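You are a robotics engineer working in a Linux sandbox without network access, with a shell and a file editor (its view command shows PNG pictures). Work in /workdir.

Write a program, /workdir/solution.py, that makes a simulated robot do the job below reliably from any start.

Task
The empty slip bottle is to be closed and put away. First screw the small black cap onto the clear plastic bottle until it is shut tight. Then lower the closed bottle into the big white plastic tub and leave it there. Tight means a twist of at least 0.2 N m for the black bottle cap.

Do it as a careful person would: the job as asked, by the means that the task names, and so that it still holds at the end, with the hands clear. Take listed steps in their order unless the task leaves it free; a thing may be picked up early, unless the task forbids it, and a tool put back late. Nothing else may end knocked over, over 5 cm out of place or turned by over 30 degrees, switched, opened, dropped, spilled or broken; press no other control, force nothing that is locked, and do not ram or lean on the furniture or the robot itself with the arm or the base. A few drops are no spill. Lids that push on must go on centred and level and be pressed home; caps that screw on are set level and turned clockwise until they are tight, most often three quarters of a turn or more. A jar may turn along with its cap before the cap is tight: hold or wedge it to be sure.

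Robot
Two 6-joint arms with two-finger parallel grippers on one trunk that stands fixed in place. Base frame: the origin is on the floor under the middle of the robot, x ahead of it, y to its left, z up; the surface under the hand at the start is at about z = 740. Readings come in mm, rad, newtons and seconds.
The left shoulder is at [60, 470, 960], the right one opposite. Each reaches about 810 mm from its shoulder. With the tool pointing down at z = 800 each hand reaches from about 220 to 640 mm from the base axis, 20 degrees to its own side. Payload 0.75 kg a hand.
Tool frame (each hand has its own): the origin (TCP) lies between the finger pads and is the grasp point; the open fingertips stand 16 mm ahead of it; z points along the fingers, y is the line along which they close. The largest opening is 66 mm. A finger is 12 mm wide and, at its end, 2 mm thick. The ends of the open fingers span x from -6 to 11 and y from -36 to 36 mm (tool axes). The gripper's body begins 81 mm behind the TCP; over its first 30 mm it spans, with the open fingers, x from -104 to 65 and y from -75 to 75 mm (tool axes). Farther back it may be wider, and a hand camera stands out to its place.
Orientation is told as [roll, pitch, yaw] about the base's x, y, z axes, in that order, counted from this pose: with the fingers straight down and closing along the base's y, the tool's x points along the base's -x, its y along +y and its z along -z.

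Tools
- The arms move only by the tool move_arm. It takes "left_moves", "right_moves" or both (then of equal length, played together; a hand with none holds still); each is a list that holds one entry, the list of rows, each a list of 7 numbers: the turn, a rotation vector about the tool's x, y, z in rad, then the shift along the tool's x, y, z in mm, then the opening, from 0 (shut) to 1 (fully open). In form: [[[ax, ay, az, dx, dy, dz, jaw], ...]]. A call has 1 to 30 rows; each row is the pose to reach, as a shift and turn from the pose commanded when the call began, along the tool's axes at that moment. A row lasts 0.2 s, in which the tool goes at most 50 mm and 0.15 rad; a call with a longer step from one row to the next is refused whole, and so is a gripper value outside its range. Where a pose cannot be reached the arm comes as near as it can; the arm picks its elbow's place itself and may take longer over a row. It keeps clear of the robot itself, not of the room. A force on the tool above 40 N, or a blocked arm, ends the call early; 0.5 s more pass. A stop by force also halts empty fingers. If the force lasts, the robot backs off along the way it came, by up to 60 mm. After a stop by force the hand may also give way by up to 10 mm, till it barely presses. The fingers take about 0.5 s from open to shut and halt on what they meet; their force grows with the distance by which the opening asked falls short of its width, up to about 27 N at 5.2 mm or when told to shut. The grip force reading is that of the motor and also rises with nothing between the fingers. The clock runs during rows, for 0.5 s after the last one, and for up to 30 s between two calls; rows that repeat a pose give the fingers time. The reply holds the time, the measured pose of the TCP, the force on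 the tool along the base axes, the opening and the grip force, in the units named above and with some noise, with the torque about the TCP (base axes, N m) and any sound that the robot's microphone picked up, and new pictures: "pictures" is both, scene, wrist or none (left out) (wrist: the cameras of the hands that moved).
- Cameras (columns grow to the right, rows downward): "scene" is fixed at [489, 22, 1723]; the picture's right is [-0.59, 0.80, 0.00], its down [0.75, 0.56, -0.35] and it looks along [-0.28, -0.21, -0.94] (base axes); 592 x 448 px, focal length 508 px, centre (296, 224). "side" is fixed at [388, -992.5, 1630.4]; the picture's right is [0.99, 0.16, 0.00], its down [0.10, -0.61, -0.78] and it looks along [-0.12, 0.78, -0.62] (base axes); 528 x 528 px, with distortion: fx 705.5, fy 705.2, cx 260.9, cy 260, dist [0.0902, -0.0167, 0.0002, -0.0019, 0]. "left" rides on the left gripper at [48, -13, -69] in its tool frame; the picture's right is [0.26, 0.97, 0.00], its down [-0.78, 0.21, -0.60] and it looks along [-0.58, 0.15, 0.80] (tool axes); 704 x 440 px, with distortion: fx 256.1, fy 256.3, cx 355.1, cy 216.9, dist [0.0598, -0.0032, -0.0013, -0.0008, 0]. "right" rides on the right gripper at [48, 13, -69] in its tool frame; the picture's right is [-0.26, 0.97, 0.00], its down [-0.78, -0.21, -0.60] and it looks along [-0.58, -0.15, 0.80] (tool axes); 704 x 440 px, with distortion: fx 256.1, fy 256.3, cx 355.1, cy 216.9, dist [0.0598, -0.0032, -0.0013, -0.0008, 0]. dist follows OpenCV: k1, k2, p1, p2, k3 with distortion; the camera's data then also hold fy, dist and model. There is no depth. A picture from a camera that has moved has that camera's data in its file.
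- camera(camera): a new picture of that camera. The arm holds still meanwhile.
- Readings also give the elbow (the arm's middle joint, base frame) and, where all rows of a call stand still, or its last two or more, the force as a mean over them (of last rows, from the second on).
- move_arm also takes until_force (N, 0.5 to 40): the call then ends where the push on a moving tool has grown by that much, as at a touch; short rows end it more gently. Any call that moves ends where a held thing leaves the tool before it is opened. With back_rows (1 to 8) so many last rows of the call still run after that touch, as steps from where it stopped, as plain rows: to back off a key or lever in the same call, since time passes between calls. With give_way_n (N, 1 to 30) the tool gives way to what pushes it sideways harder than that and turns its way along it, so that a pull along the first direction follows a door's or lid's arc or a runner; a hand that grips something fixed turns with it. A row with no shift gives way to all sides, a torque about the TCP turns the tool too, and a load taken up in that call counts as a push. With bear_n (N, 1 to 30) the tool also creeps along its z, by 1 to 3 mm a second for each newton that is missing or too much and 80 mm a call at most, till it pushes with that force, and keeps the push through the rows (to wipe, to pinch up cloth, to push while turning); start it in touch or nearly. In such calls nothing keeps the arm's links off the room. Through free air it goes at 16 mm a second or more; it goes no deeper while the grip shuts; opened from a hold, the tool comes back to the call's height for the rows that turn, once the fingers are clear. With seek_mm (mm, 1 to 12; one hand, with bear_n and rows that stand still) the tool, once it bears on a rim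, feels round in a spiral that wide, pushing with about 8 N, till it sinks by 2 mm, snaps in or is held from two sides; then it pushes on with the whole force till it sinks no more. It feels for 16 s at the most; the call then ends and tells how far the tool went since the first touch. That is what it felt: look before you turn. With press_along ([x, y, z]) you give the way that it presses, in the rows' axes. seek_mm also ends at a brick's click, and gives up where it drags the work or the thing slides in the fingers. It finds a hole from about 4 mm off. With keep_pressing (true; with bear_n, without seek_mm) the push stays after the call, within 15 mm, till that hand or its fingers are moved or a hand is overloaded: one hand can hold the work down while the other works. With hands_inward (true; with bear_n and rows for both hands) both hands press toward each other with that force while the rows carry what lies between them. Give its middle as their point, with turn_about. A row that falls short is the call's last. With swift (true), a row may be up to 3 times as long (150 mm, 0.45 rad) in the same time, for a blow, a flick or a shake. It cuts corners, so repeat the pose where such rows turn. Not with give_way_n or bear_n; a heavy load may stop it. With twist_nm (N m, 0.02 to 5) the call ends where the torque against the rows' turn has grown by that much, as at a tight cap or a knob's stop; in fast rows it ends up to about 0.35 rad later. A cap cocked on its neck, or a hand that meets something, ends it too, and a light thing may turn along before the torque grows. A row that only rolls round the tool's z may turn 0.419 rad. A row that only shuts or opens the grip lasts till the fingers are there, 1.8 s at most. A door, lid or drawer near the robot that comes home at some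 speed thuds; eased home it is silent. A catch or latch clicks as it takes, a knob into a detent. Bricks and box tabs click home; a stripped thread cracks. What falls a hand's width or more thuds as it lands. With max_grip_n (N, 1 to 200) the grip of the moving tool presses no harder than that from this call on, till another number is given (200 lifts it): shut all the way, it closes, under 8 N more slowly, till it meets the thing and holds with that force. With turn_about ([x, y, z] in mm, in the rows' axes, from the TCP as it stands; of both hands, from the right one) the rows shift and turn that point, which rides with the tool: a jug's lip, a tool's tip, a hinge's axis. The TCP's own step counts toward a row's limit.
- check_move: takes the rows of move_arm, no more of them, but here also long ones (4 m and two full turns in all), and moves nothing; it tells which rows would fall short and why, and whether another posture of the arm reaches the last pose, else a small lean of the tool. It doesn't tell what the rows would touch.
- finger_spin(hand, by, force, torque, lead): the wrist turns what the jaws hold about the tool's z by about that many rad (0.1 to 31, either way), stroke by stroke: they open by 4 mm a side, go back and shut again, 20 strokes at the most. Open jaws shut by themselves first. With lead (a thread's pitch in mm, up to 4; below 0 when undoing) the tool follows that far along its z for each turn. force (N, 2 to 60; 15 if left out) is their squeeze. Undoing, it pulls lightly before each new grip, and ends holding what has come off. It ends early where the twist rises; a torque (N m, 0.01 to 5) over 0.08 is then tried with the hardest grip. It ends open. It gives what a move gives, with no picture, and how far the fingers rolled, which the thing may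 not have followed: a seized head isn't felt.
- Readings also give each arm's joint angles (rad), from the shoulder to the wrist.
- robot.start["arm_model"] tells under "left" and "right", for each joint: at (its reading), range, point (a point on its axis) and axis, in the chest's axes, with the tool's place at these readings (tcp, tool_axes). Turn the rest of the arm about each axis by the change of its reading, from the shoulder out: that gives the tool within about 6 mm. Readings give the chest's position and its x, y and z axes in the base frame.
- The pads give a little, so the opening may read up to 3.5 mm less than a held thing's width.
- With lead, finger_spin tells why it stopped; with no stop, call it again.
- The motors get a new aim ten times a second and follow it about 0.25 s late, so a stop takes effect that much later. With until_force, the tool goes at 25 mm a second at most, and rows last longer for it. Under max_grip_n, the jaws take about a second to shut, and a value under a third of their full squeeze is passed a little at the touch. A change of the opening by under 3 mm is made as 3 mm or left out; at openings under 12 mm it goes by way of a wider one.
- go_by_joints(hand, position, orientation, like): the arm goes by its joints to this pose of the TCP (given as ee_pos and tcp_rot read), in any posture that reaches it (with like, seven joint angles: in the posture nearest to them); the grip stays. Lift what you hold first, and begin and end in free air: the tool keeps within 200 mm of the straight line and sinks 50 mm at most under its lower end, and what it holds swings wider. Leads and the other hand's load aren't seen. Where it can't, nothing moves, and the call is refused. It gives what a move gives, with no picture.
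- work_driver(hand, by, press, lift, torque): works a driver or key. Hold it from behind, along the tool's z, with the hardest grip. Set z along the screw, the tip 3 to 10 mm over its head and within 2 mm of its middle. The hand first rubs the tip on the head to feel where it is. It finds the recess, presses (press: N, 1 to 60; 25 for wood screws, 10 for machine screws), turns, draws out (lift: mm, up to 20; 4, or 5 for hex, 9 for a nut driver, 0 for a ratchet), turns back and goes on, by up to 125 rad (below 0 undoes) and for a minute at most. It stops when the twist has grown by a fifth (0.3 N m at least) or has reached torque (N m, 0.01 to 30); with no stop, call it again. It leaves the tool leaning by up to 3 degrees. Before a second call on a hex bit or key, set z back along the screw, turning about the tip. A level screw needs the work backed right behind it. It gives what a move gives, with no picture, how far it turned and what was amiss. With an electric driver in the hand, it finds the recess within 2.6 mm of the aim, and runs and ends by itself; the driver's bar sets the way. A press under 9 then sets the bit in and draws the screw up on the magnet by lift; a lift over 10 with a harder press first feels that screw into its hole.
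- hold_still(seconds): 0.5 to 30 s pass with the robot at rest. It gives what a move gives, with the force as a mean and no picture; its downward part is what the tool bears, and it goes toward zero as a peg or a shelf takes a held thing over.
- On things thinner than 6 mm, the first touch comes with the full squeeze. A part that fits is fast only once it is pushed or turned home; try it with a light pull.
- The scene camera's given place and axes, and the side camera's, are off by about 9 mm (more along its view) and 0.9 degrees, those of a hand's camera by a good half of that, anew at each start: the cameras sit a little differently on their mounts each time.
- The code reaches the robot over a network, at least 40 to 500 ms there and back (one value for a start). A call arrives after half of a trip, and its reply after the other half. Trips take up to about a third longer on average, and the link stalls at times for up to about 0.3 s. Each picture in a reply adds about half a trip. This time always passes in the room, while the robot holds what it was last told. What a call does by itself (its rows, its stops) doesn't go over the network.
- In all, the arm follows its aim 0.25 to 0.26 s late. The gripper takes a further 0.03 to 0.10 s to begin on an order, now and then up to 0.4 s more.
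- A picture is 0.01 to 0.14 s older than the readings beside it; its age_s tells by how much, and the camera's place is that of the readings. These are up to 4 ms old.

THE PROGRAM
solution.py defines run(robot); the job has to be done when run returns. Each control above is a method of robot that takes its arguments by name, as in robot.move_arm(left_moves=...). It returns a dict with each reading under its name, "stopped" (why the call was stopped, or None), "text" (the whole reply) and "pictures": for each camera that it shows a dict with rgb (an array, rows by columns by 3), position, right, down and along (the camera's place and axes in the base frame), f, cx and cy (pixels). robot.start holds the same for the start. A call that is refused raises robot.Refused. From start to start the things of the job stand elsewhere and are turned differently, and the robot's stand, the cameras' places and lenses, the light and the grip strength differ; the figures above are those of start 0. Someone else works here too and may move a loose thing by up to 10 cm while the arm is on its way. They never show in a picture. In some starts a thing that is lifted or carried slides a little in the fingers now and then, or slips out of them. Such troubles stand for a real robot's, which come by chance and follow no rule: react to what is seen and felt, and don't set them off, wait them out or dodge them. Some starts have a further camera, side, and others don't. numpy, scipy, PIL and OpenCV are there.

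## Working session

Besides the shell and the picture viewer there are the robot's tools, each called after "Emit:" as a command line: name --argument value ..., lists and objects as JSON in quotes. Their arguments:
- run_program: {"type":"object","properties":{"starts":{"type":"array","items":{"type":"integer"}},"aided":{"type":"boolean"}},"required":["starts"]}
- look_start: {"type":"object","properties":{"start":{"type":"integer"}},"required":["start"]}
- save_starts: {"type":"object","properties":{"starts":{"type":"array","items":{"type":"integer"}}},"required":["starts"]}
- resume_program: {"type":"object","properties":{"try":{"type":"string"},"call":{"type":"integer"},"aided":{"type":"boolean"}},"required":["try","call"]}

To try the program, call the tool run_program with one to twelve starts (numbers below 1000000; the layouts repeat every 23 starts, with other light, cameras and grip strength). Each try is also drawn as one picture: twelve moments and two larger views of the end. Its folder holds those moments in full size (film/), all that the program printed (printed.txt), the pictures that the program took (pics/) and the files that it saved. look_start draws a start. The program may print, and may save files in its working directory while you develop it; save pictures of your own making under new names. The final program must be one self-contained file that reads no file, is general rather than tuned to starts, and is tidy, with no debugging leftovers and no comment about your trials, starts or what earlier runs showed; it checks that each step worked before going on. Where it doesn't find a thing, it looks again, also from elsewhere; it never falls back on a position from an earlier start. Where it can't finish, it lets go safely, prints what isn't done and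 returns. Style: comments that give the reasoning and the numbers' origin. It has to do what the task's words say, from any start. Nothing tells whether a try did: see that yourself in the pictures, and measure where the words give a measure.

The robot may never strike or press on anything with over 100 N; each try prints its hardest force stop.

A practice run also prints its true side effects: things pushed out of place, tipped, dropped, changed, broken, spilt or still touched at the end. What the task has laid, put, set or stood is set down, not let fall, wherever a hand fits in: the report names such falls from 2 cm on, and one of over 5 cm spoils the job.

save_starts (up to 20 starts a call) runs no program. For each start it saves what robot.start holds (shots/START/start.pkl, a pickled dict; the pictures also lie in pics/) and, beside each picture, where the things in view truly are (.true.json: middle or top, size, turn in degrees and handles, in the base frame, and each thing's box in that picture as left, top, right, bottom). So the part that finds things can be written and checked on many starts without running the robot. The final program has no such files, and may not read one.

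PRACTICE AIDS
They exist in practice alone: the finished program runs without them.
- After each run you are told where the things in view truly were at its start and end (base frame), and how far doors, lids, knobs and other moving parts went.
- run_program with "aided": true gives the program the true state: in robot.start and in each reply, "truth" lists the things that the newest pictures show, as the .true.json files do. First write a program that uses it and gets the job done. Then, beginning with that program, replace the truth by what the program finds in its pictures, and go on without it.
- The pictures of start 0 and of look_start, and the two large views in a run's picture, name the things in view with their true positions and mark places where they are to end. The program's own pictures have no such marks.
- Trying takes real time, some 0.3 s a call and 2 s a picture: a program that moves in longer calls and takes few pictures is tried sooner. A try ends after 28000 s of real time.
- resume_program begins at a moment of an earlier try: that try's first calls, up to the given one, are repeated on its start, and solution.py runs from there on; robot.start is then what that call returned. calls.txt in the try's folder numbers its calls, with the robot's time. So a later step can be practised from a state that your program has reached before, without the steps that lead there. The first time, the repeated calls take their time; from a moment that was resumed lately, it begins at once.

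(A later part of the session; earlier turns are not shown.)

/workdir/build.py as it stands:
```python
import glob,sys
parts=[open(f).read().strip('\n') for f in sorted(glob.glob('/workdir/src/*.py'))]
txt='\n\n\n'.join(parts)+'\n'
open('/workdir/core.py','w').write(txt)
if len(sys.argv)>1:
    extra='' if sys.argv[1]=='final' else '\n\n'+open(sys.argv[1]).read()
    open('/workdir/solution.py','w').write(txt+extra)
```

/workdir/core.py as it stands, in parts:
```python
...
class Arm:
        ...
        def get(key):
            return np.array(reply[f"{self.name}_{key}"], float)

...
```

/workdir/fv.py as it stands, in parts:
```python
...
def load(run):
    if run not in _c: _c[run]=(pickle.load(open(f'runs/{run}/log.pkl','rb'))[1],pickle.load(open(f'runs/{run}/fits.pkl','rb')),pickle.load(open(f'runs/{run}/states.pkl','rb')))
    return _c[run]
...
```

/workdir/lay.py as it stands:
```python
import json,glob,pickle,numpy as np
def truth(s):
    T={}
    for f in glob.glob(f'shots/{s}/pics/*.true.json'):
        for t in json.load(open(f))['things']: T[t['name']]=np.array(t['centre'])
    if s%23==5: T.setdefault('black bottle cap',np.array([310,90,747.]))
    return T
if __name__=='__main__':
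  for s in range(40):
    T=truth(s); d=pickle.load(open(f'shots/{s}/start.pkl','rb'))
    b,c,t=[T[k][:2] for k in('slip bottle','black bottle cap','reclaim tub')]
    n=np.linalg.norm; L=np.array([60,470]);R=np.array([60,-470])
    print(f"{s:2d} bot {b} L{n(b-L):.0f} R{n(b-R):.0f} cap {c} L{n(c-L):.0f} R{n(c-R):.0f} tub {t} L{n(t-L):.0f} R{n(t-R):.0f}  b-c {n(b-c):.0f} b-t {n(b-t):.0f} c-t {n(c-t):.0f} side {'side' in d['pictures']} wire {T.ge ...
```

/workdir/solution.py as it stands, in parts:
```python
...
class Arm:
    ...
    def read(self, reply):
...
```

```bash
cd /workdir; mkdir -p old/src_038; cp src/*.py old/src_038/; python3 build.py wrap.py; python3 -c "import ast;ast.parse(open('solution.py').read())"; cat dev.py | head -70; python3 lay.py 2>/dev/null | head -40
```

```text
import pickle, copy, numpy as np
np.set_printoptions(linewidth=200,suppress=True,precision=1)
KEEP=('command','leads','camera_shift','camera_twist','jaw')
class Spy:
    """logs every call"""
    def __init__(s,robot,verbose=True): s._r=robot; s.start=robot.start; s.Refused=robot.Refused; s.log=[]; s.truth={}; s.last=robot.start; s.verbose=verbose; s.see(robot.start); s.arms=[]; s.states=[]; s.base=0
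    def see(s,rep):
        for t in rep.get('truth',[]): s.truth[t['name']]=t
    def T(s,n):
        for k,t in s.truth.items():
            if k.endswith(n): return np.array(t['centre'])
    def tt(s):
        return ' '.join(f"{k.split()[-1]}{t['centre']} y{t['yaw']:.0f} t{t['tilt']}" for k,t in s.truth.items() if k in('slip bottle','black bottle cap'))
    def state(s): return {a.name:{k:copy.deepcopy(getattr(a,k)) for k in KEEP} for a in s.arms}
    def restore(s,run,call):
        base,st=pickle.load(open(f'/workdir/runs/{run}/states.pkl','rb')); s.base=call
        for a in s.arms:
            for k,v in st[call-base][a.name].items(): setattr(a,k,v)
    def __getattr__(s,n):
        f=getattr(s._r,n)
        def g(**kw):
            s.states.append(s.state())
            rep=f(**kw); s.see(rep)
            if 'clock' in rep: s.last=rep
            s.log.append((n,kw,dict(s.last,**rep)))
            if s.verbose and 'clock' in rep:
                h=kw.get('hand') or ('left' if 'left_moves' in kw else 'right')
                o={k:v for k,v in kw.items() if k not in('left_moves','right_moves','pictures','hand')}
                print(f" [{s.base+len(s.log)}] {rep['clock']} {h[0]} {rep[h+'_ee_pos']} F{rep[h+'_ft_force']} Tz{rep[h+'_torque'][2]} w{rep[h+'_gripper_width']} q7 {rep[h+'_joint angles'][6]} {o or ''} {(rep['stopped'] or '')[:90]} {rep.get('sound','')}"+(' '+rel(s) if s.verbose==2 else ''))
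            return rep
        return g
    def save(s):
        pickle.dump((s.start,s.log),open('log.pkl','wb')); pickle.dump((s.base,s.states+[s.state()]),open('states.pkl','wb'))
def extra(rep):
    return [l for l in rep['text'].split('\n') if not any(l.startswith(p) for p in('left_','right_','chest','clock'))]
def rel(r):
    if 'slip bottle' not in r.truth or 'black bottle cap' not in r.truth: return ''
    b=r.truth['slip bottle']; c=r.truth['black bottle cap']
    return f"rel {(c['yaw']-b['yaw']+180)%360-180:.0f} bot {b['centre']} y{b['yaw']:.0f} t{b['tilt']} cap {c['centre']} t{c['tilt']}"
def rep_(n,f,a): 
    UP=np.array([0,0,1.])
    print(n,f.foot,'tilt',np.degrees(np.cross(UP,f.axis))[:2],f'{f.score:.2f} {f.share:.2f}','in tool',a.axes.T@(f.foot-a.tcp),np.degrees(a.axes.T@np.cross(-a.axes[:,2],f.axis))[:2])
def jt(a):
    p,_,piv,h=a.forward(a.joints)
    return np.c_[np.cross(h,p-piv)/1000,h]@np.r_[a.force,a.torque]
 0 bot [438.  55.] L561 R647 cap [360. 140.] L446 R680 tub [ 302. -250.] L760 R327  b-c 115 b-t 334 c-t 394 side True wire [473. 259.]
 1 bot [284.  92.] L439 R605 cap [360. 140.] L446 R680 tub [ 326. -181.] L703 R393  b-c 90 b-t 276 c-t 323 side True wire [473. 259.]
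 2 bot [494. 180.] L522 R782 cap [360. 190.] L410 R725 tub [ 394. -125.] L682 R480  b-c 134 b-t 321 c-t 317 side True wire [473. 309.]
 3 bot [443. -17.] L620 R593 cap [360. 140.] L446 R680 tub [ 407. -242.] L792 R415  b-c 178 b-t 228 c-t 385 side True wire [473. 259.]
 4 bot [384.  29.] L547 R595 cap [360. 140.] L446 R680 tub [ 405. -182.] L738 R449  b-c 114 b-t 212 c-t 325 side True wire [473. 259.]
 5 bot [258. -48.] L555 R466 cap [310.  90.] L455 R613 tub [ 291. -311.] L814 R280  b-c 147 b-t 265 c-t 401 side True wire [423. 209.]
 6 bot [354. -43.] L591 R518 cap [360. 140.] L446 R680 tub [ 531. -218.] L834 R534  b-c 183 b-t 249 c-t 397 side True wire [473. 259.]
 7 bot [350. -14.] L564 R540 cap [360.  90.] L484 R635 tub [ 523. -326.] L921 R485  b-c 104 b-t 357 c-t 447 side True wire [473. 209.]
 8 bot [391. -11.] L584 R566 cap [410.  90.] L517 R660 tub [ 410. -251.] L801 R413  b-c 103 b-t 241 c-t 341 side True wire [523. 209.]
 9 bot [285.  96.] L436 R609 cap [360. 140.] L446 R680 tub [ 414. -137.] L703 R486  b-c 87 b-t 266 c-t 282 side True wire [473. 259.]
10 bot [484.  96.] L565 R707 cap [360. 190.] L410 R725 tub [ 491. -126.] L736 R551  b-c 156 b-t 222 c-t 342 side True wire [473. 309.]
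11 bot [288.   7.] L516 R529 cap [360. 140.] L446 R680 tub [ 453. -212.] L787 R470  b-c 151 b-t 274 c-t 364 side True wire [473. 259.]
12 bot [498. -19.] L656 R629 cap [410. 140.] L481 R703 tub [ 463. -208.] L789 R481  b-c 182 b-t 192 c-t 352 side True wire [523. 259.]
13 bot [400. 170.] L453 R725 cap [310. 190.] L375 R706 tub [276. -25.] L540 R495  b-c 92 b-t 231 c-t 218 side True wire [423. 309.]
14 bot [266. 109.] L416 R615 cap [310. 190.] L375 R706 tub [ 419. -183.] L745 R460  b-c 92 b-t 330 c-t 389 side True wire [423. 309.]
15 bot [414. -69.] L645 R535 cap [410.  90.] L517 R660 tub [ 362. -314.] L840 R340  b-c 159 b-t 250 c-t 407 side True wire [523. 209.]
16 bot [352. -24.] L574 R533 cap [360. 140.] L446 R680 tub [ 524. -160.] L782 R558  b-c 164 b-t 219 c-t 342 side True wire [473. 259.]
17 bot [425. -44.] L630 R561 cap [310.  90.] L455 R613 tub [ 486. -288.] L870 R463  b-c 177 b-t 252 c-t 417 side True wire [423. 209.]
18 bot [304.  11.] L520 R539 cap [360. 140.] L446 R680 tub [ 320. -218.] L735 R362  b-c 141 b-t 230 c-t 360 side True wire [473. 259.]
19 bot [494. 100.] L570 R716 cap [360. 190.] L410 R725 tub [ 303. -110.] L629 R434  b-c 161 b-t 284 c-t 305 side True wire [0, 0]
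20 bot [321.  29.] L512 R563 cap [360. 140.] L446 R680 tub [ 370. -149.] L692 R446  b-c 118 b-t 185 c-t 289 side True wire [473. 259.]
21 bot [440. 135.] L507 R714 cap [310. 190.] L375 R706 tub [ 448. -145.] L727 R506  b-c 141 b-t 280 c-t 362 side True wire [423. 309.]
22 bot [265.  40.] L476 R550 cap [360. 140.] L446 R680 tub [ 444. -191.] L764 R475  b-c 138 b-t 292 c-t 341 side True wire [473. 259.]
23 bot [438.  55.] L561 R647 cap [360. 140.] L446 R680 tub [ 302. -250.] L760 R327  b-c 115 b-t 334 c-t 394 side True wire [473. 259.]
24 bot [284.  92.] L439 R605 cap [360. 140.] L446 R680 tub [ 326. -181.] L703 R393  b-c 90 b-t 276 c-t 323 side True wire [473. 259.]
25 bot [494. 180.] L522 R782 cap [360. 190.] L410 R725 tub [ 394. -125.] L682 R480  b-c 134 b-t 321 c-t 317 side True wire [473. 309.]
26 bot [443. -17.] L620 R593 cap [360. 140.] L446 R680 tub [ 407. -242.] L792 R415  b-c 178 b-t 228 c-t 385 side True wire [473. 259.]
27 bot [384.  29.] L547 R595 cap [360. 140.] L446 R680 tub [ 405. -182.] L738 R449  b-c 114 b-t 212 c-t 325 side True wire [473. 259.]
28 bot [258. -48.] L555 R466 cap [310.  90.] L455 R613 tub [ 291. -311.] L814 R280  b-c 147 b-t 265 c-t 401 side True wire [423. 209.]
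29 bot [354. -43.] L591 R518 cap [360. 140.] L446 R680 tub [ 531. -218.] L834 R534  b-c 183 b-t 249 c-t 397 side True wire [473. 259.]
30 bot [350. -14.] L564 R540 cap [360.  90.] L484 R635 tub [ 522. -326.] L920 R484  b-c 104 b-t 356 c-t 446 side True wire [473. 209.]
31 bot [391. -11.] L584 R566 cap [410.  90.] L517 R660 tub [ 410. -251.] L801 R413  b-c 103 b-t 241 c-t 341 side True wire [523. 209.]
32 bot [285.  96.] L436 R609 cap [360. 140.] L446 R680 tub [ 414. -137.] L703 R486  b-c 87 b-t 266 c-t 282 side True wire [473. 259.]
33 bot [484.  96.] L565 R707 cap [360. 190.] L410 R725 tub [ 491. -126.] L736 R551  b-c 156 b-t 222 c-t 342 side True wire [0, 0]
34 bot [288.   7.] L516 R529 cap [360. 140.] L446 R680 tub [ 453. -212.] L787 R470  b-c 151 b-t 274 c-t 364 side True wire [473. 259.]
35 bot [498. -19.] L656 R629 cap [410. 140.] L481 R703 tub [ 463. -208.] L789 R481  b-c 182 b-t 192 c-t 352 side True wire [523. 259.]
36 bot [400. 170.] L453 R725 cap [310. 190.] L375 R706 tub [276. -25.] L540 R495  b-c 92 b-t 231 c-t 218 side True wire [423. 309.]
37 bot [266. 109.] L416 R615 cap [310. 190.] L375 R706 tub [ 419. -183.] L745 R460  b-c 92 b-t 330 c-t 389 side True wire [423. 309.]
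38 bot [414. -69.] L645 R535 cap [410.  90.] L517 R660 tub [ 362. -314.] L840 R340  b-c 159 b-t 250 c-t 407 side True wire [523. 209.]
39 bot [352. -24.] L574 R533 cap [360. 140.] L446 R680 tub [ 524. -160.] L782 R558  b-c 164 b-t 219 c-t 342 side True wire [473. 259.]
```

Emit:
run_program --starts '[205]' --aided true

```text
start 205: the program ran to its end; ended at 218 s after 121 calls; force stops 0; side effects: none; picture: runs/038_start205/film.png
truly, at the start (base frame, mm): slip bottle middle [440.0, 135.0, 804.0], turned 100.0 degrees; reclaim tub middle [448.0, -145.0, 805.0], turned -115.0 degrees; black bottle cap middle [310.0, 190.0, 747.0], turned -90.0 degrees; wire scoring tool middle [423.0, 309.0, 746.0], turned -86.0 degrees; wooden spoon middle [462.0, 450.0, 747.0], turned -89.0 degrees; large clay slab middle [578.0, 355.0, 756.0], turned -85.0 degrees; slip brush middle [418.0, 520.0, 746.0], turned -93.0 degrees; small clay block middle [661.0, 362.0, 761.0], turned -98.0 degrees
truly, at the end (base frame, mm): slip bottle middle [447.0, -143.0, 809.0], turned 44.0 degrees; reclaim tub middle [448.0, -145.0, 805.0], turned -115.0 degrees; wire scoring tool middle [423.0, 309.0, 746.0], turned -86.0 degrees; slip brush middle [418.0, 520.0, 746.0], turned -93.0 degrees; wooden spoon middle [462.0, 450.0, 747.0], turned -89.0 degrees; black bottle cap middle [446.0, -143.0, 869.0], turned 58.0 degrees
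```

```bash
cd /workdir; grep -v 'roll \|cal \|DBG' runs/038_start205/printed.txt | cut -c1-230; python3 pool.py 038
```

```text
  [6] glance [] {'BOT': [452.0, 135.0], 'TUB': [463.0, -145.0], 'CAP': [319.0, 186.0]}
[6] survey {'BOT': [452.0, 135.0], 'TUB': [463.0, -145.0], 'CAP': [319.0, 186.0]} [('bottle', [440.0, 135.0]), ('tub', [448.0, -145.0]), ('cap', [310.0, 190.0])]
[6] t=7.0 set_cap [] {}
[6] t=7.0 take ['left', 'CAP'] {'roll': np.float64(-0.8999999999999986)}
[6] t=7.0 reach_for ['left', 'CAP', 0.0, -0.9] {}
  [11] l spot BOT [453.3 125.9 740.5] tool [-33.2 132.7 195.7] tilt [2.7 1. ] s0.71/0.61 skew [-1.3 -2.4] tcp [319.6 185.5 929.1] rel 170 bot [440.0, 135.0, 804.0] y100 t0 cap [310.0, 190.0, 747.0] t0
  [11] l spot CAP [319.3 177.4 734.5] tool [ -5.1  -8.2 194.5] tilt [2.7 0.8] s0.53/1.00 skew [-1.2 -2.5] tcp [319.6 185.5 929.1] rel 170 bot [440.0, 135.0, 804.0] y100 t0 cap [310.0, 190.0, 747.0] t0
  [13] l spot BOT [446.3 133.1 746. ] tool [-23.3 134.2  94.7] tilt [-0.2 -0.8] s0.75/0.26 skew [-0.6 -2.6] tcp [317.7 176.2 841.5] rel 170 bot [440.0, 135.0, 804.0] y100 t0 cap [310.0, 190.0, 747.0] t0
  [13] l spot CAP [314.6 183.9 734.6] tool [  4.7  -3.5 107.1] tilt [-0.4 -1.3] s0.61/1.00 skew [-0.  -2.5] tcp [317.7 176.2 841.5] rel 170 bot [440.0, 135.0, 804.0] y100 t0 cap [310.0, 190.0, 747.0] t0
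  [15] l spot BOT None tcp [316.1 184.1 786.2] rel 170 bot [440.0, 135.0, 804.0] y100 t0 cap [310.0, 190.0, 747.0] t0
  [15] l spot CAP [310.4 188.9 738.1] tool [ 2.  -4.8 48.4] tilt [-1.9 -2.1] s0.77/1.00 skew [ 2.5 -0.8] tcp [316.1 184.1 786.2] rel 170 bot [440.0, 135.0, 804.0] y100 t0 cap [310.0, 190.0, 747.0] t0
  [17] l spot BOT None tcp [311.5 189.2 757.5] rel 170 bot [440.0, 135.0, 804.0] y100 t0 cap [310.0, 190.0, 747.0] t0
  [17] l spot CAP [309.7 187.9 737.8] tool [-1.6 -1.1 19.7] tilt [-1.3 -0.1] s0.76/1.00 skew [2.8 0.3] tcp [311.5 189.2 757.5] rel 170 bot [440.0, 135.0, 804.0] y100 t0 cap [310.0, 190.0, 747.0] t0
  [18] grip l 0 -> 38.6 32.9N
  [20] load CAP tool [-1.5 -0.  19.3] tilt [-1.   0.3] s0.79/0.75 w38.6
  [24] load CAP tool [-1.6  0.2 19.7] tilt [-1.2 -2.9] s0.73/0.75 w38.4
  [24] l spot BOT [439.2 131.7 737.7] tool [-10.1   0.2 200.5] tilt [ 2.  -1.8] s0.89/0.66 skew [0.3 1.2] tcp [447.4 131.8 938.2] rel 10 bot [440.0, 135.0, 804.0] y100 t0 cap [447.0, 136.0, 929.0] t5
  [26] load CAP tool [-1.1  0.1 19.1] tilt [-1.3  3.1] s0.73/0.73 w38.4
  [26] l spot BOT [437.2 132.1 733.4] tool [ -2.7   0.6 176.3] tilt [0.7 0.3] s0.85/0.63 skew [0.3 1.7] tcp [441.3 130.2 909.6] rel 10 bot [440.0, 135.0, 804.0] y100 t0 cap [441.0, 134.0, 900.0] t2
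  [28] load CAP tool [-1.   0.1 19.1] tilt [-1.3  3.5] s0.76/0.74 w38.4
  [28] l spot BOT [437.6 132.1 734.1] tool [ -2.    0.5 164.9] tilt [-0.2 -0.3] s0.89/0.61 skew [0.4 1.5] tcp [438.2 131.1 899. ] rel 10 bot [440.0, 135.0, 804.0] y100 t0 cap [439.0, 136.0, 890.0] t3
  [30] load CAP tool [-1.5  0.2 19.6] tilt [-1.2 -2.5] s0.68/0.75 w38.4
  [30] l spot BOT [437.6 131.9 734.4] tool [ -0.2   0.1 151.7] tilt [0.1 0.2] s0.92/0.55 skew [0.4 1.7] tcp [438.2 131.4 886.1] rel 10 bot [440.0, 135.0, 804.0] y100 t0 cap [438.0, 136.0, 877.0] t2
  [31] sink True miss [ 1.8 -0.9  1.4] F [ 9.9 -8.8 16.7]
  [32] bear 12.0 F [-7.9  7.6 11.7] tcp [440.5 129.9 877.3]
[32] t=70.7 run_down [] {}
  [43] bear 0 F [ 3.1 -3.1  0.1] tcp [439.6 129.3 874.6]
  [44] grip l 66.0 -> 65.9 0.0N
  [46] l spot CLO [439.  128.  737.9] tool [ -3.5   0.6 151.7] tilt [ 0.4 -1.2] s0.94/1.00 skew [0.3 1. ] tcp [439.8 129.3 889.6] rel 57 bot [440.0, 131.0, 804.0] y92 t0 cap [440.0, 131.0, 865.0] t0
[47] t=89.1 tighten [] {}
[47] t=89.1 reach_for ['left', 'CLO'] {'roll': 2.8}
  [50] l spot CLO [438.7 127.1 737.6] tool [  1.4  -0.6 200.7] tilt [ 0.7 -0.1] s0.91/1.00 skew [-0.2  1.6] tcp [439.5 129.4 938.3] rel 57 bot [440.0, 131.0, 804.0] y92 t0 cap [440.0, 131.0, 865.0] t0
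  [52] l spot CLO [439.2 127.5 737.8] tool [ -0.   -1.9 164.1] tilt [ 0.2 -0.1] s0.88/1.00 skew [-0.2  1.4] tcp [438.  127.1 901.9] rel 57 bot [440.0, 131.0, 804.0] y92 t0 cap [440.0, 131.0, 865.0] t0
  [54] l spot CLO [439.3 128.5 737.8] tool [ -1.   -2.1 136.6] tilt [0.1 0.1] s0.87/1.00 skew [-0.   1.3] tcp [438.2 126.5 874.4] rel 57 bot [440.0, 131.0, 804.0] y92 t0 cap [440.0, 131.0, 865.0] t0
  [55] grip l 0 -> 38.2 33.1N
  [56] bear 27.0 F [-0.5  1.9 23.5] tcp [438.7 127.  873.1]
  [64] bear 0 F [ 6.6 -6.6  2.7] tcp [438.5 129.  873. ]
  [65] bear 0 F [-0.2  1.  -2.5] tcp [438.5 129.1 873.1]
  [66] grip l 66.0 -> 65.9 0.1N
  [68] l spot CLO [439.1 130.3 737.1] tool [ -1.3  -0.3 152.1] tilt [ 0.6 -0.1] s0.85/1.00 skew [0.3 1.5] tcp [439.1 128.6 889.2] rel 14 bot [440.0, 133.0, 804.0] y55 t0 cap [440.0, 133.0, 865.0] t0
  [70] l spot CLO [439.  129.9 736.6] tool [ -1.2  -1.2 183.1] tilt [ 0.7 -0.1] s0.88/1.00 skew [0.4 1.6] tcp [438.8 128.5 919.7] rel 14 bot [440.0, 133.0, 804.0] y55 t0 cap [440.0, 133.0, 865.0] t0
The cap is tight: it has had a twist of 0.30 N m.
[70] t=122.2 stow [] {}
[70] t=122.2 put_aside ['CLO'] {}
[70] t=122.2 take ['left', 'CLO', 0.0, 0] {}
[70] t=122.2 reach_for ['left', 'CLO', 0.0, 0] {}
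  [72] l spot CLO [439.  129.3 736.9] tool [  0.1  -1.9 204.3] tilt [-0.1  0.1] s0.85/1.00 skew [0.5 1.5] tcp [440.2 131.1 941.2] rel 14 bot [440.0, 133.0, 804.0] y55 t0 cap [440.0, 133.0, 865.0] t0
  [74] l spot CLO [439.  129.9 737.3] tool [  0.2   0.3 163.6] tilt [ 0.  -0.2] s0.90/1.00 skew [0.6 1.5] tcp [439.4 129.1 900.9] rel 14 bot [440.0, 133.0, 804.0] y55 t0 cap [440.0, 133.0, 865.0] t0
  [76] l spot CLO [439.2 130.3 737.2] tool [  0.1   0.7 136.7] tilt [ 0.2 -0.2] s0.87/1.00 skew [0.8 1.4] tcp [438.9 129.  873.9] rel 14 bot [440.0, 133.0, 804.0] y55 t0 cap [440.0, 133.0, 865.0] t0
  [77] grip l 0 -> 38.6 32.5N
  [79] load CLO tool [ -0.    0.1 135.8] tilt [-0.  -0.2] s0.90/0.77 w38.6
  [81] load CLO tool [ -0.    0.2 135.8] tilt [-0.1 -0.2] s0.93/0.77 w38.6
[81] t=142.2 set_down [] {}
  [82] sink True miss [ 0.6 -0.8 -0.8] F [ 1.3 -1.  14.1]
  [83] bear 0 F [-4.9  5.8 -3.9] tcp [376.   90.9 872.7]
  [84] grip l 66.0 -> 65.7 0.1N
  [86] l spot CLO [375.7  92.  737. ] tool [  1.5   0.5 150.9] tilt [-0.1  0.3] s0.93/1.00 skew [0.9 1.4] tcp [375.8  91.3 887.9] rel 14 bot [377.0, 96.0, 804.0] y48 t0 cap [377.0, 96.0, 865.0] t0
  [88] l spot CLO [375.5  91.4 737. ] tool [  1.6   0.6 182.1] tilt [-0.1  0.4] s0.93/1.00 skew [0.7 1.5] tcp [375.7  91.  919.1] rel 14 bot [377.0, 96.0, 804.0] y48 t0 cap [377.0, 96.0, 865.0] t0
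[88] t=153.0 take ['right', 'CLO', 0.44, 0] {}
[88] t=153.0 reach_for ['right', 'CLO', 0.44, 0] {}
  [91] r spot CLO [378.8  98.9 738.6] tool [ 39.4   6.9 188.7] tilt [-1.5 23.2] s0.85/0.88 skew [-1. -1.] tcp [360.5  62.6 927.2] rel 14 bot [377.0, 96.0, 804.0] y48 t0 cap [377.0, 96.0, 865.0] t0
  [93] r spot CLO [378.3  98.  739.8] tool [ 50.6   2.6 148. ] tilt [-0.4 23.6] s0.80/0.79 skew [-1.3 -1.1] tcp [372.2  84.2 895.5] rel 14 bot [377.0, 96.0, 804.0] y48 t0 cap [377.0, 96.0, 865.0] t0
  [95] r spot CLO [377.4  97.6 740.8] tool [ 49.1   2.2 123. ] tilt [ 0.  23.2] s0.66/0.79 skew [-1.8 -0.7] tcp [376.9  92.3 873.2] rel 14 bot [377.0, 96.0, 804.0] y48 t0 cap [377.0, 96.0, 865.0] t0
  [97] r spot CLO [378.   97.4 740.3] tool [ 57.7  -1.6 144.8] tilt [ 0.2 24.6] s0.79/0.75 skew [-1.7 -0.9] tcp [372.1  89.2 895.8] rel 14 bot [377.0, 96.0, 804.0] y48 t0 cap [377.0, 96.0, 865.0] t0
  [99] r spot CLO [378.   97.9 740.1] tool [ 52.4   0.4 124.9] tilt [-0.2 23.9] s0.69/0.78 skew [-1.7 -1.1] tcp [375.6  94.  875.5] rel 14 bot [377.0, 96.0, 804.0] y48 t0 cap [377.0, 96.0, 865.0] t0
  [100] grip r 0 -> 38.1 32.5N
  [102] load CLO tool [ 52.8   0.1 125.5] tilt [-0.1 24.1] s0.72/0.63 w38.1
  [106] load CLO tool [ 52.7   0.  125.5] tilt [-0. 24.] s0.71/0.63 w38.1
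  [106] glance [] {'TUB': [468.0, -144.0]}
  [109] load CLO tool [ 52.8  -0.9 124. ] tilt [ 0.4 23.8] s0.86/0.65 w38.1
  [109] r spot TUB [ 446.1 -145.1  738.8] tool [ 69.8  21.9 293.7] tilt [ 1.3 23. ] s0.54/0.57 skew [-1.4  0.7] tcp [ 421.9 -201.4 1035.2] rel 14 bot [423.0, -200.0, 965.0] y26 t1 cap [424.0, -200.0, 1025.0] t1
  [111] load CLO tool [ 52.9  -1.3 124.1] tilt [ 0.5 23.9] s0.87/0.66 w38.1
  [111] r spot TUB [ 441.8 -146.8  737.7] tool [ 79.2   4.4 268.7] tilt [ 0.9 22.2] s0.57/0.49 skew [-2.1  2.1] tcp [ 425.4 -174.6 1016. ] rel 14 bot [428.0, -173.0, 946.0] y31 t0 cap [428.0, -173.0, 1006.0] t0
  [113] load CLO tool [ 53.9  -0.1 123.4] tilt [ 0.1 24.2] s0.87/0.64 w38.1
[113] t=203.8 set_down [] {}
  [114] sink True miss [2.4 2.4 2.6] F [ 2.1  2.9 14.6]
  [115] bear 0 F [-2.2  0.  -3.9] tcp [ 442.6 -146.7  879.7]
  [116] grip r 66.0 -> 65.9 0.1N
  [118] r spot CLO [ 446.8 -143.5  745.1] tool [ 60.4   0.7 136.5] tilt [-1.  26.9] s0.90/1.00 skew [-1.1  0.7] tcp [ 439.4 -151.5  894. ] rel 14 bot [447.0, -143.0, 809.0] y44 t0 cap [446.0, -143.0, 869.0] t0
  [120] r spot CLO [ 446.4 -143.5  745.2] tool [ 60.8   0.6 168. ] tilt [-0.7 27.1] s0.90/1.00 skew [-0.8  1.1] tcp [ 430.8 -164.2  922. ] rel 14 bot [447.0, -143.0, 809.0] y44 t0 cap [446.0, -143.0, 869.0] t0
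The closed bottle stands in the tub.
END cpu 39 sounds []
                                                                                                                                                                                                                                      
038_start205 total 356.0 idle 0.074 grip 33 plateau n 3 T 0.346 Fz 27.5 ratio 0.0142 first stroke 313.0 Fmax 32
```

Emit:
run_program --starts '[107,12]' --aided true

```text
start 107: the program ran to its end; ended at 252 s after 126 calls; force stops 0; side effects: none; picture: runs/039_start107/film.png
truly, at the start (base frame, mm): slip bottle middle [414.0, -69.0, 804.0], turned -157.0 degrees; reclaim tub middle [362.0, -314.0, 805.0], turned -98.0 degrees; black bottle cap middle [410.0, 90.0, 747.0], turned -90.0 degrees; wire scoring tool middle [523.0, 209.0, 746.0], turned -86.0 degrees
truly, at the end (base frame, mm): slip bottle middle [361.0, -318.0, 808.0], turned 115.0 degrees; reclaim tub middle [362.0, -314.0, 805.0], turned -98.0 degrees; black bottle cap middle [361.0, -318.0, 869.0], turned -25.0 degrees; slip brush middle [518.0, 420.0, 746.0], turned -93.0 degrees

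start 12: the program ran to its end; ended at 255 s after 144 calls; force stops 1, the hardest at 40 N; side effects: none; picture: runs/039_start12/film.png
truly, at the start (base frame, mm): slip bottle middle [498.0, -19.0, 804.0], turned -26.0 degrees; reclaim tub middle [463.0, -208.0, 805.0], turned -42.0 degrees; black bottle cap middle [410.0, 140.0, 747.0], turned -90.0 degrees; wire scoring tool middle [523.0, 259.0, 746.0], turned -86.0 degrees
truly, at the end (base frame, mm): slip bottle middle [471.0, -204.0, 808.0], turned -95.0 degrees; reclaim tub middle [463.0, -208.0, 805.0], turned -42.0 degrees; black bottle cap middle [471.0, -204.0, 869.0], turned 5.0 degrees; slip brush middle [518.0, 470.0, 746.0], turned -93.0 degrees; wire scoring tool middle [523.0, 259.0, 746.0], turned -86.0 degrees; wooden spoon middle [562.0, 400.0, 747.0], turned -89.0 degrees
```

```bash
cd /workdir; for s in 107 12; do echo "== $s"; grep -A3 'grip . 66\|^\[.*put_aside\|Setback\|!!\|END' runs/039_start$s/printed.txt | grep -v 'roll \|cal \|DBG\|^--' | cut -c1-200; done; python3 pool.py 039
```

```text
== 107
[6] t=8.5 put_aside ['BOT'] {}
[6] t=8.5 take ['right', 'BOT', 0.0, 0] {}
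[6] t=8.5 reach_for ['right', 'BOT', 0.0, 0] {}
  [10] r spot BOT [413.2 -60.3 735.3] tool [-17.8  -5.6 200. ] tilt [ 4.4 -2.5] s0.89/1.00 skew [1.2 4.7] tcp [414.6 -73.6 935.7] rel 67 bot [414.0, -69.0, 804.0] y-157 t0 cap [410.0, 90.0, 747.0] t0
  [30] grip r 66.0 -> 65.8 0.1N
  [32] r spot BOT [300.4   7.1 737.3] tool [  1.8  -1.4 149.4] tilt [ 0.3 -1. ] s0.88/1.00 skew [0.4 5. ] tcp [302.4  11.  886.6] rel 59 bot [303.0, -6.0, 804.0] y-149 t0 cap [410.0, 90.0, 747.0] t0
  [34] r spot BOT [300.2   6.9 736.5] tool [  2.8  -0.  180.5] tilt [ 0.5 -0.7] s0.86/1.00 skew [0.5 5.2] tcp [304.3  10.3 916.9] rel 59 bot [303.0, -6.0, 804.0] y-149 t0 cap [410.0, 90.0, 747.0] t0
[34] t=78.5 set_cap [] {}
  [70] grip l 66.0 -> 66.0 0.0N
  [72] l spot CLO [306.4  -4.8 737.9] tool [ -3.8  -0.6 150.8] tilt [ 0.7 -0.9] s0.83/1.00 skew [-0.8 -1.9] tcp [308.3  -4.9 888.8] rel -103 bot [304.0, -10.0, 804.0] y-154 t0 cap [304.0, -10.0, 865.0
[73] t=149.7 tighten [] {}
[73] t=149.7 reach_for ['left', 'CLO'] {'roll': 2.8}
  [92] grip l 66.0 -> 66.0 0.1N
  [94] l spot CLO [305.6  -2.2 737. ] tool [  1.2  -1.5 150.6] tilt [0.8 0.2] s0.93/1.00 skew [-0.3 -2. ] tcp [306.4  -2.5 887.6] rel -140 bot [303.0, -7.0, 804.0] y163 t0 cap [303.0, -7.0, 865.0] t0
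  [96] l spot CLO [305.5  -3.4 736.7] tool [  0.7   0.4 182.8] tilt [-0.1 -0.1] s0.87/1.00 skew [-1.2 -2. ] tcp [306.5  -3.1 919.5] rel -140 bot [303.0, -7.0, 804.0] y163 t0 cap [303.0, -7.0, 865.0] t
The cap is tight: it has had a twist of 0.28 N m.
  [121] grip r 66.0 -> 65.8 0.0N
  [123] r spot CLO [ 362.8 -312.9  742.3] tool [ -0.5  -4.6 150.5] tilt [ 1.5 -1.4] s0.78/1.00 skew [3.6 4.4] tcp [ 365.8 -311.3  892.9] rel -140 bot [361.0, -318.0, 808.0] y115 t0 cap [361.0, -318.0,
  [125] r spot CLO [ 363.7 -313.9  742.3] tool [  0.   -3.1 180.6] tilt [ 0.8 -1.4] s0.86/1.00 skew [2.9 4. ] tcp [ 367.7 -312.1  922.8] rel -140 bot [361.0, -318.0, 808.0] y115 t0 cap [361.0, -318.0,
The closed bottle stands in the tub.
END cpu 42 sounds []
                                                                                                                                                                                                        
== 12
[6] t=6.2 put_aside ['BOT'] {}
[6] t=6.2 take ['right', 'BOT', 0.44, 0] {}
[6] t=6.2 reach_for ['right', 'BOT', 0.44, 0] {}
  [10] r spot BOT [501.1 -19.3 731.6] tool [ 59.7   4.7 189. ] tilt [ 0.2 24.9] s0.74/0.65 skew [ 1.1 -0.8] tcp [484.8 -43.2 927.7] rel -64 bot [498.0, -19.0, 804.0] y-26 t0 cap [410.0, 140.0, 747.0] 
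  [30] grip r 66.0 -> 66.0 0.1N
  [32] r spot BOT [351.7  22.8 734.2] tool [ 51.3  -1.2 133.9] tilt [ 0.8 24. ] s0.83/0.69 skew [1. 0.] tcp [347.1  14.2 877.3] rel -76 bot [350.0, 26.0, 804.0] y-14 t0 cap [410.0, 140.0, 747.0] t0
  [34] r spot BOT [351.7  22.2 733.8] tool [ 51.5  -1.8 165.3] tilt [ 0.9 24. ] s0.85/0.71 skew [0.9 0.2] tcp [340.4   2.8 905.5] rel -76 bot [350.0, 26.0, 804.0] y-14 t0 cap [410.0, 140.0, 747.0] t0
[34] t=71.7 set_cap [] {}
  [79] grip l 66.0 -> 66.0 0.3N
  [81] l spot CLO [345.3  19.  739.1] tool [ -0.3   0.5 152.5] tilt [ 0.5 -0.2] s0.92/1.00 skew [ 3.  -0.8] tcp [346.2  20.6 891.6] rel 136 bot [349.0, 23.0, 804.0] y-20 t0 cap [349.0, 23.0, 865.0] t0
[82] t=150.8 tighten [] {}
[82] t=150.8 reach_for ['left', 'CLO'] {'roll': 2.8}
  [102] grip l 66.0 -> 65.7 0.1N
  [104] l spot CLO [345.4  21.1 737.9] tool [  1.2  -1.  146. ] tilt [0.1 0. ] s0.90/1.00 skew [ 2.9 -0.8] tcp [346.2  22.1 883.9] rel 100 bot [348.0, 25.0, 804.0] y-63 t0 cap [348.0, 25.0, 865.0] t0
  [106] l spot CLO [345.   21.  737.6] tool [  1.2  -0.7 180.6] tilt [ 0.4 -0.1] s0.93/1.00 skew [ 3.  -0.8] tcp [346.6  21.  918.2] rel 100 bot [348.0, 25.0, 804.0] y-63 t0 cap [348.0, 25.0, 865.0] t
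The cap is tight: it has had a twist of 0.27 N m.
  [139] grip r 66.0 -> 66.0 0.1N
  [141] r spot CLO [ 471.3 -206.1  741. ] tool [ 15.8  -4.3 148.8] tilt [1.9 7.9] s0.88/1.00 skew [3.3 0.2] tcp [ 467.5 -209.1  890.7] rel 100 bot [471.0, -204.0, 808.0] y-95 t0 cap [471.0, -204.0, 86
  [143] r spot CLO [ 471.3 -204.8  741.2] tool [ 17.2  -2.5 180.7] tilt [2.  8.3] s0.92/1.00 skew [3.6 0. ] tcp [ 465.1 -212.5  922.5] rel 100 bot [471.0, -204.0, 808.0] y-95 t0 cap [471.0, -204.0, 86
The closed bottle stands in the tub.
END cpu 47 sounds []
                                                                                                                                                                                                        
039_start107 total 352.0 idle 0.048 grip 33 plateau n 4 T 0.287 Fz 25.8 ratio 0.0129 first stroke 314.0 Fmax 37
039_start12 total 350.0 idle 0.044 grip 31 plateau n 5 T 0.269 Fz 26.2 ratio 0.0120 first stroke 314.0 Fmax 30
```

```bash
cd /workdir; sed -n '/tighten/,/The cap is tight/p' runs/039_start12/printed.txt | cut -c1-200; python3 - <<'E'
import pickle
s,log=pickle.load(open('/workdir/runs/039_start12/log.pkl','rb'))
for i,(n,kw,rep) in enumerate(log):
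    if n!='camera' and rep.get('stopped'): print(i+1,rep['stopped'])
E
grep -n -i 'stop\|force' runs/039_start12/calls.txt | head
```

```text
[82] t=150.8 tighten [] {}
[82] t=150.8 reach_for ['left', 'CLO'] {'roll': 2.8}
  [85] l spot CLO [345.   18.8 737.7] tool [  0.7   0.3 203.8] tilt [-0.1  0.1] s0.94/1.00 skew [ 3.  -0.8] tcp [345.   19.1 941.5] rel 136 bot [349.0, 23.0, 804.0] y-20 t0 cap [349.0, 23.0, 865.0] t0
  [87] l spot CLO [345.3  19.4 737.9] tool [ -0.8  -1.  165.4] tilt [-0. -0.] s0.92/1.00 skew [ 3.1 -0.9] tcp [344.5  18.5 903.3] rel 136 bot [349.0, 23.0, 804.0] y-20 t0 cap [349.0, 23.0, 865.0] t0
  [89] l spot CLO [345.7  19.4 738.3] tool [ -0.7   0.8 137.9] tilt [-0.  -0.3] s0.91/1.00 skew [ 3.  -0.6] tcp [346.4  19.6 876.2] rel 136 bot [349.0, 23.0, 804.0] y-20 t0 cap [349.0, 23.0, 865.0] t0
  [90] grip l 0 -> 38.7 31.1N
  [91] bear 27.0 F [ 4.3 -7.4 28. ] tcp [345.9  20.7 874.2]
  [92] roll 2.58 T 0.03 F [ 4.3 -6.1 28.8] tcp [346.   20.8 874.1] w38.7 rel 125 bot [349.0, 24.0, 804.0] y-20 t0 cap [349.0, 24.0, 865.0] t0
  [93] roll 2.39 T 0.13 F [ 1.1 -1.1 24.1] tcp [346.  21. 874.] w38.7 rel 114 bot [349.0, 24.0, 804.0] y-20 t0 cap [349.0, 24.0, 865.0] t0
  [94] roll 2.19 T 0.29 F [ 5.5 -8.5 27.6] tcp [346.1  21.  873.9] w38.7 rel 104 bot [349.0, 24.0, 804.0] y-21 t0 cap [349.0, 24.0, 864.0] t0
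  [95] roll 2.00 T 0.33 F [ 4.5 -6.4 26.7] tcp [346.2  21.2 873.8] w38.7 rel 100 bot [349.0, 25.0, 804.0] y-28 t0 cap [349.0, 25.0, 864.0] t0
  [96] roll 1.80 T 0.32 F [-0.6 -0.3 25.3] tcp [346.2  21.3 873.3] w38.7 rel 99 bot [349.0, 25.0, 804.0] y-38 t0 cap [349.0, 25.0, 864.0] t0
  [97] roll 1.60 T 0.35 F [ 3.5 -3.3 26.5] tcp [346.2  21.6 873.3] w38.7 rel 99 bot [349.0, 25.0, 804.0] y-50 t0 cap [348.0, 25.0, 864.0] t0
  [98] roll 1.40 T 0.28 F [-0.6  0.4 25. ] tcp [346.3  21.8 873.3] w38.7 rel 100 bot [348.0, 26.0, 804.0] y-62 t0 cap [348.0, 26.0, 864.0] t0
  [100] bear 0 F [-5.2  8.1 -1.7] tcp [346.1  21.9 874.5]
  [101] bear 0 F [-2.8  4.5 -0.7] tcp [346.2  21.8 874.6]
  [102] grip l 66.0 -> 65.7 0.1N
  [104] l spot CLO [345.4  21.1 737.9] tool [  1.2  -1.  146. ] tilt [0.1 0. ] s0.90/1.00 skew [ 2.9 -0.8] tcp [346.2  22.1 883.9] rel 100 bot [348.0, 25.0, 804.0] y-63 t0 cap [348.0, 25.0, 865.0] t0
  [106] l spot CLO [345.   21.  737.6] tool [  1.2  -0.7 180.6] tilt [ 0.4 -0.1] s0.93/1.00 skew [ 3.  -0.8] tcp [346.6  21.  918.2] rel 100 bot [348.0, 25.0, 804.0] y-63 t0 cap [348.0, 25.0, 865.0] t
The cap is tight: it has had a twist of 0.27 N m.
99 stopped in row 5 (left hand): the force on the tool passed its limit at 40 N (the readings are from after the stop); the commanded pose is now the measured one
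```

```bash
cd /workdir; python3 build.py final; cp solution.py old/solution_040.py; wc -l solution.py; awk 'length>100{print FILENAME": "FNR": "length}' solution.py; grep -n -i 'open(\|pickle\|truth\|debug\|trial\|start [0-9]\|runs\?/\|TODO\|earlier' solution.py; python3 -m pyflakes solution.py 2>/dev/null; python3 - <<'E'
import ast,re,collections
src=open('/workdir/solution.py').read(); t=ast.parse(src)
names=set()
for n in ast.walk(t):
    if isinstance(n,(ast.FunctionDef,ast.ClassDef)): names.add(n.name)
for n in t.body:
    if isinstance(n,ast.Assign):
        for x in ast.walk(n):
            if isinstance(x,ast.Name) and isinstance(x.ctx,ast.Store): names.add(x.id)
for n in sorted(names):
    c=len(re.findall(r'\b'+n+r'\b',src))
    if c<2: print('unused?',n)
E
python3 -c "import solution; print('import ok')"
```

```text
1311 solution.py
282:        # Random trials get near the best fit from afar, then least squares finish it.
301:                trials = draws @ np.linalg.cholesky(scatter).T
302:                index = np.clip(np.rint((trials @ jac.T - offsets[0]) * 4).astype(int),
305:                merit -= 0.004 * ((trials + drift) @ prior * (trials + drift)).sum(1)
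306:                change = trials[np.argmax(merit)]
unused? run
import ok
```

Emit:
run_program --starts '[213]'

```text
start 213: the program ran to its end; ended at 341 s after 180 calls; force stops 0; side effects: none; picture: runs/040_start213/film.png
truly, at the start (base frame, mm): slip bottle middle [354.0, -43.0, 804.0], turned 115.0 degrees; reclaim tub middle [530.0, -218.0, 805.0], turned 73.0 degrees; black bottle cap middle [360.0, 140.0, 747.0], turned -90.0 degrees; wire scoring tool middle [473.0, 259.0, 746.0], turned -86.0 degrees
truly, at the end (base frame, mm): slip bottle middle [532.0, -216.0, 809.0], turned -123.0 degrees; reclaim tub middle [531.0, -218.0, 805.0], turned 73.0 degrees; slip brush middle [468.0, 470.0, 746.0], turned -93.0 degrees; black bottle cap middle [531.0, -216.0, 869.0], turned -151.0 degrees; wire scoring tool middle [473.0, 259.0, 746.0], turned -86.0 degrees; wooden spoon middle [512.0, 400.0, 747.0], turned -89.0 degrees
Setback: something stands too near the cap
The cap is tight: it has had a twist of 0.29 N m.
The closed bottle stands in the tub.
```

View /workdir/runs/040_start213/film.png

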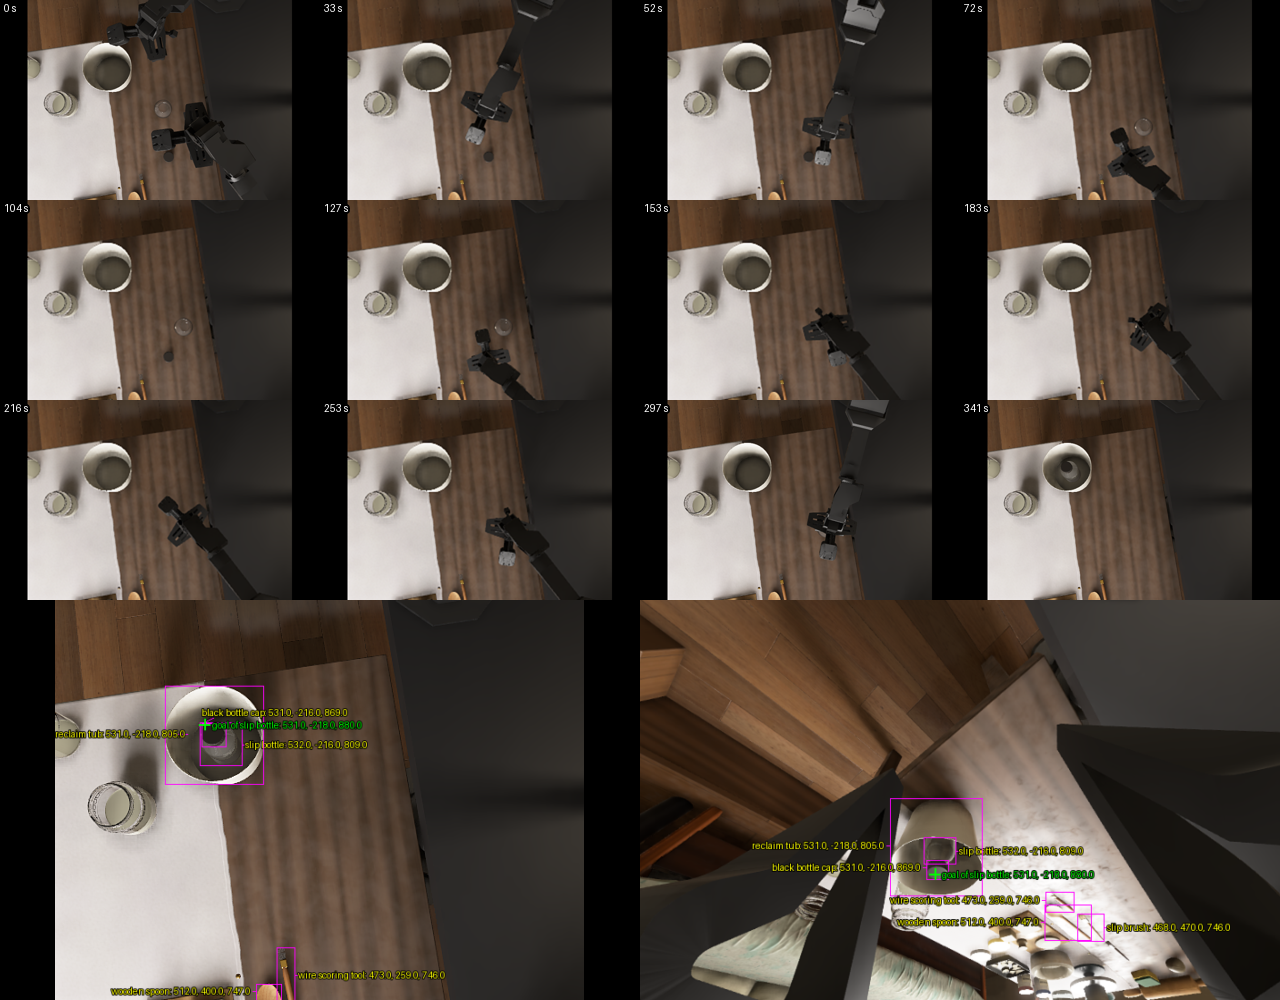

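```bash
cd /workdir; ls runs/040_start213 runs/040_start213/pics | head -90; sed -n 1,60p runs/040_start213/calls.txt | cut -c1-160
```

```text
runs/040_start213:
calls.txt
film
film.png
pics
printed.txt
solution.py

runs/040_start213/pics:
000_left.json
000_left.png
000_right.json
000_right.png
000_scene.json
000_scene.png
000_side.json
000_side.png
003_scene.json
003_scene.png
004_side.json
004_side.png
005_left.json
005_left.png
006_right.json
006_right.png
012_right.json
012_right.png
014_right.json
014_right.png
017_right.json
017_right.png
020_right.json
020_right.png
023_right.json
023_right.png
029_right.json
029_right.png
032_right.json
032_right.png
036_left.json
036_left.png
039_left.json
039_left.png
044_scene.json
044_scene.png
045_side.json
045_side.png
046_left.json
046_left.png
047_right.json
047_right.png
051_left.json
051_left.png
054_left.json
054_left.png
056_left.json
056_left.png
059_left.json
059_left.png
061_left.json
061_left.png
064_left.json
064_left.png
067_left.json
067_left.png
072_left.json
072_left.png
075_left.json
075_left.png
077_left.json
077_left.png
079_left.json
079_left.png
082_left.json
082_left.png
084_left.json
084_left.png
086_left.json
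086_left.png
104_left.json
104_left.png
109_left.json
109_left.png
111_left.json
111_left.png
114_left.json
114_left.png
139_left.json
139_left.png
142_left.json
1 1.9 s move_arm
2 3.7 s move_arm
3 3.9 s camera
4 4.2 s camera
5 5.2 s move_arm
6 6.9 s move_arm
7 27.0 s move_arm
8 29.9 s move_arm
9 33.0 s move_arm
10 33.9 s move_arm
11 36.9 s move_arm
12 37.7 s move_arm
13 40.1 s move_arm
14 41.0 s move_arm
15 42.7 s move_arm
16 44.6 s move_arm
17 45.5 s move_arm
18 48.5 s move_arm
19 49.4 s move_arm
20 51.7 s move_arm
21 53.4 s move_arm
22 54.7 s move_arm
23 56.5 s move_arm
24 57.4 s move_arm
25 59.6 s move_arm
26 60.5 s move_arm
27 64.6 s move_arm
28 67.7 s move_arm
29 68.6 s move_arm
30 72.1 s move_arm
31 72.9 s move_arm
32 75.8 s move_arm
33 79.3 s move_arm
34 82.4 s move_arm
35 82.6 s camera
36 82.8 s camera
37 83.8 s move_arm
38 84.8 s move_arm
39 104.2 s move_arm
40 107.9 s move_arm
41 108.8 s move_arm
42 112.3 s move_arm
43 113.2 s move_arm
44 115.9 s move_arm
45 117.0 s move_arm
46 120.0 s move_arm
47 120.9 s move_arm
48 123.4 s move_arm
49 124.3 s move_arm
50 126.8 s move_arm
51 127.7 s move_arm
52 130.1 s move_arm
53 131.9 s move_arm
54 132.8 s move_arm
55 135.7 s move_arm
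56 138.2 s move_arm
57 140.5 s move_arm
58 141.4 s move_arm
59 144.3 s move_arm
60 145.2 s move_arm
```

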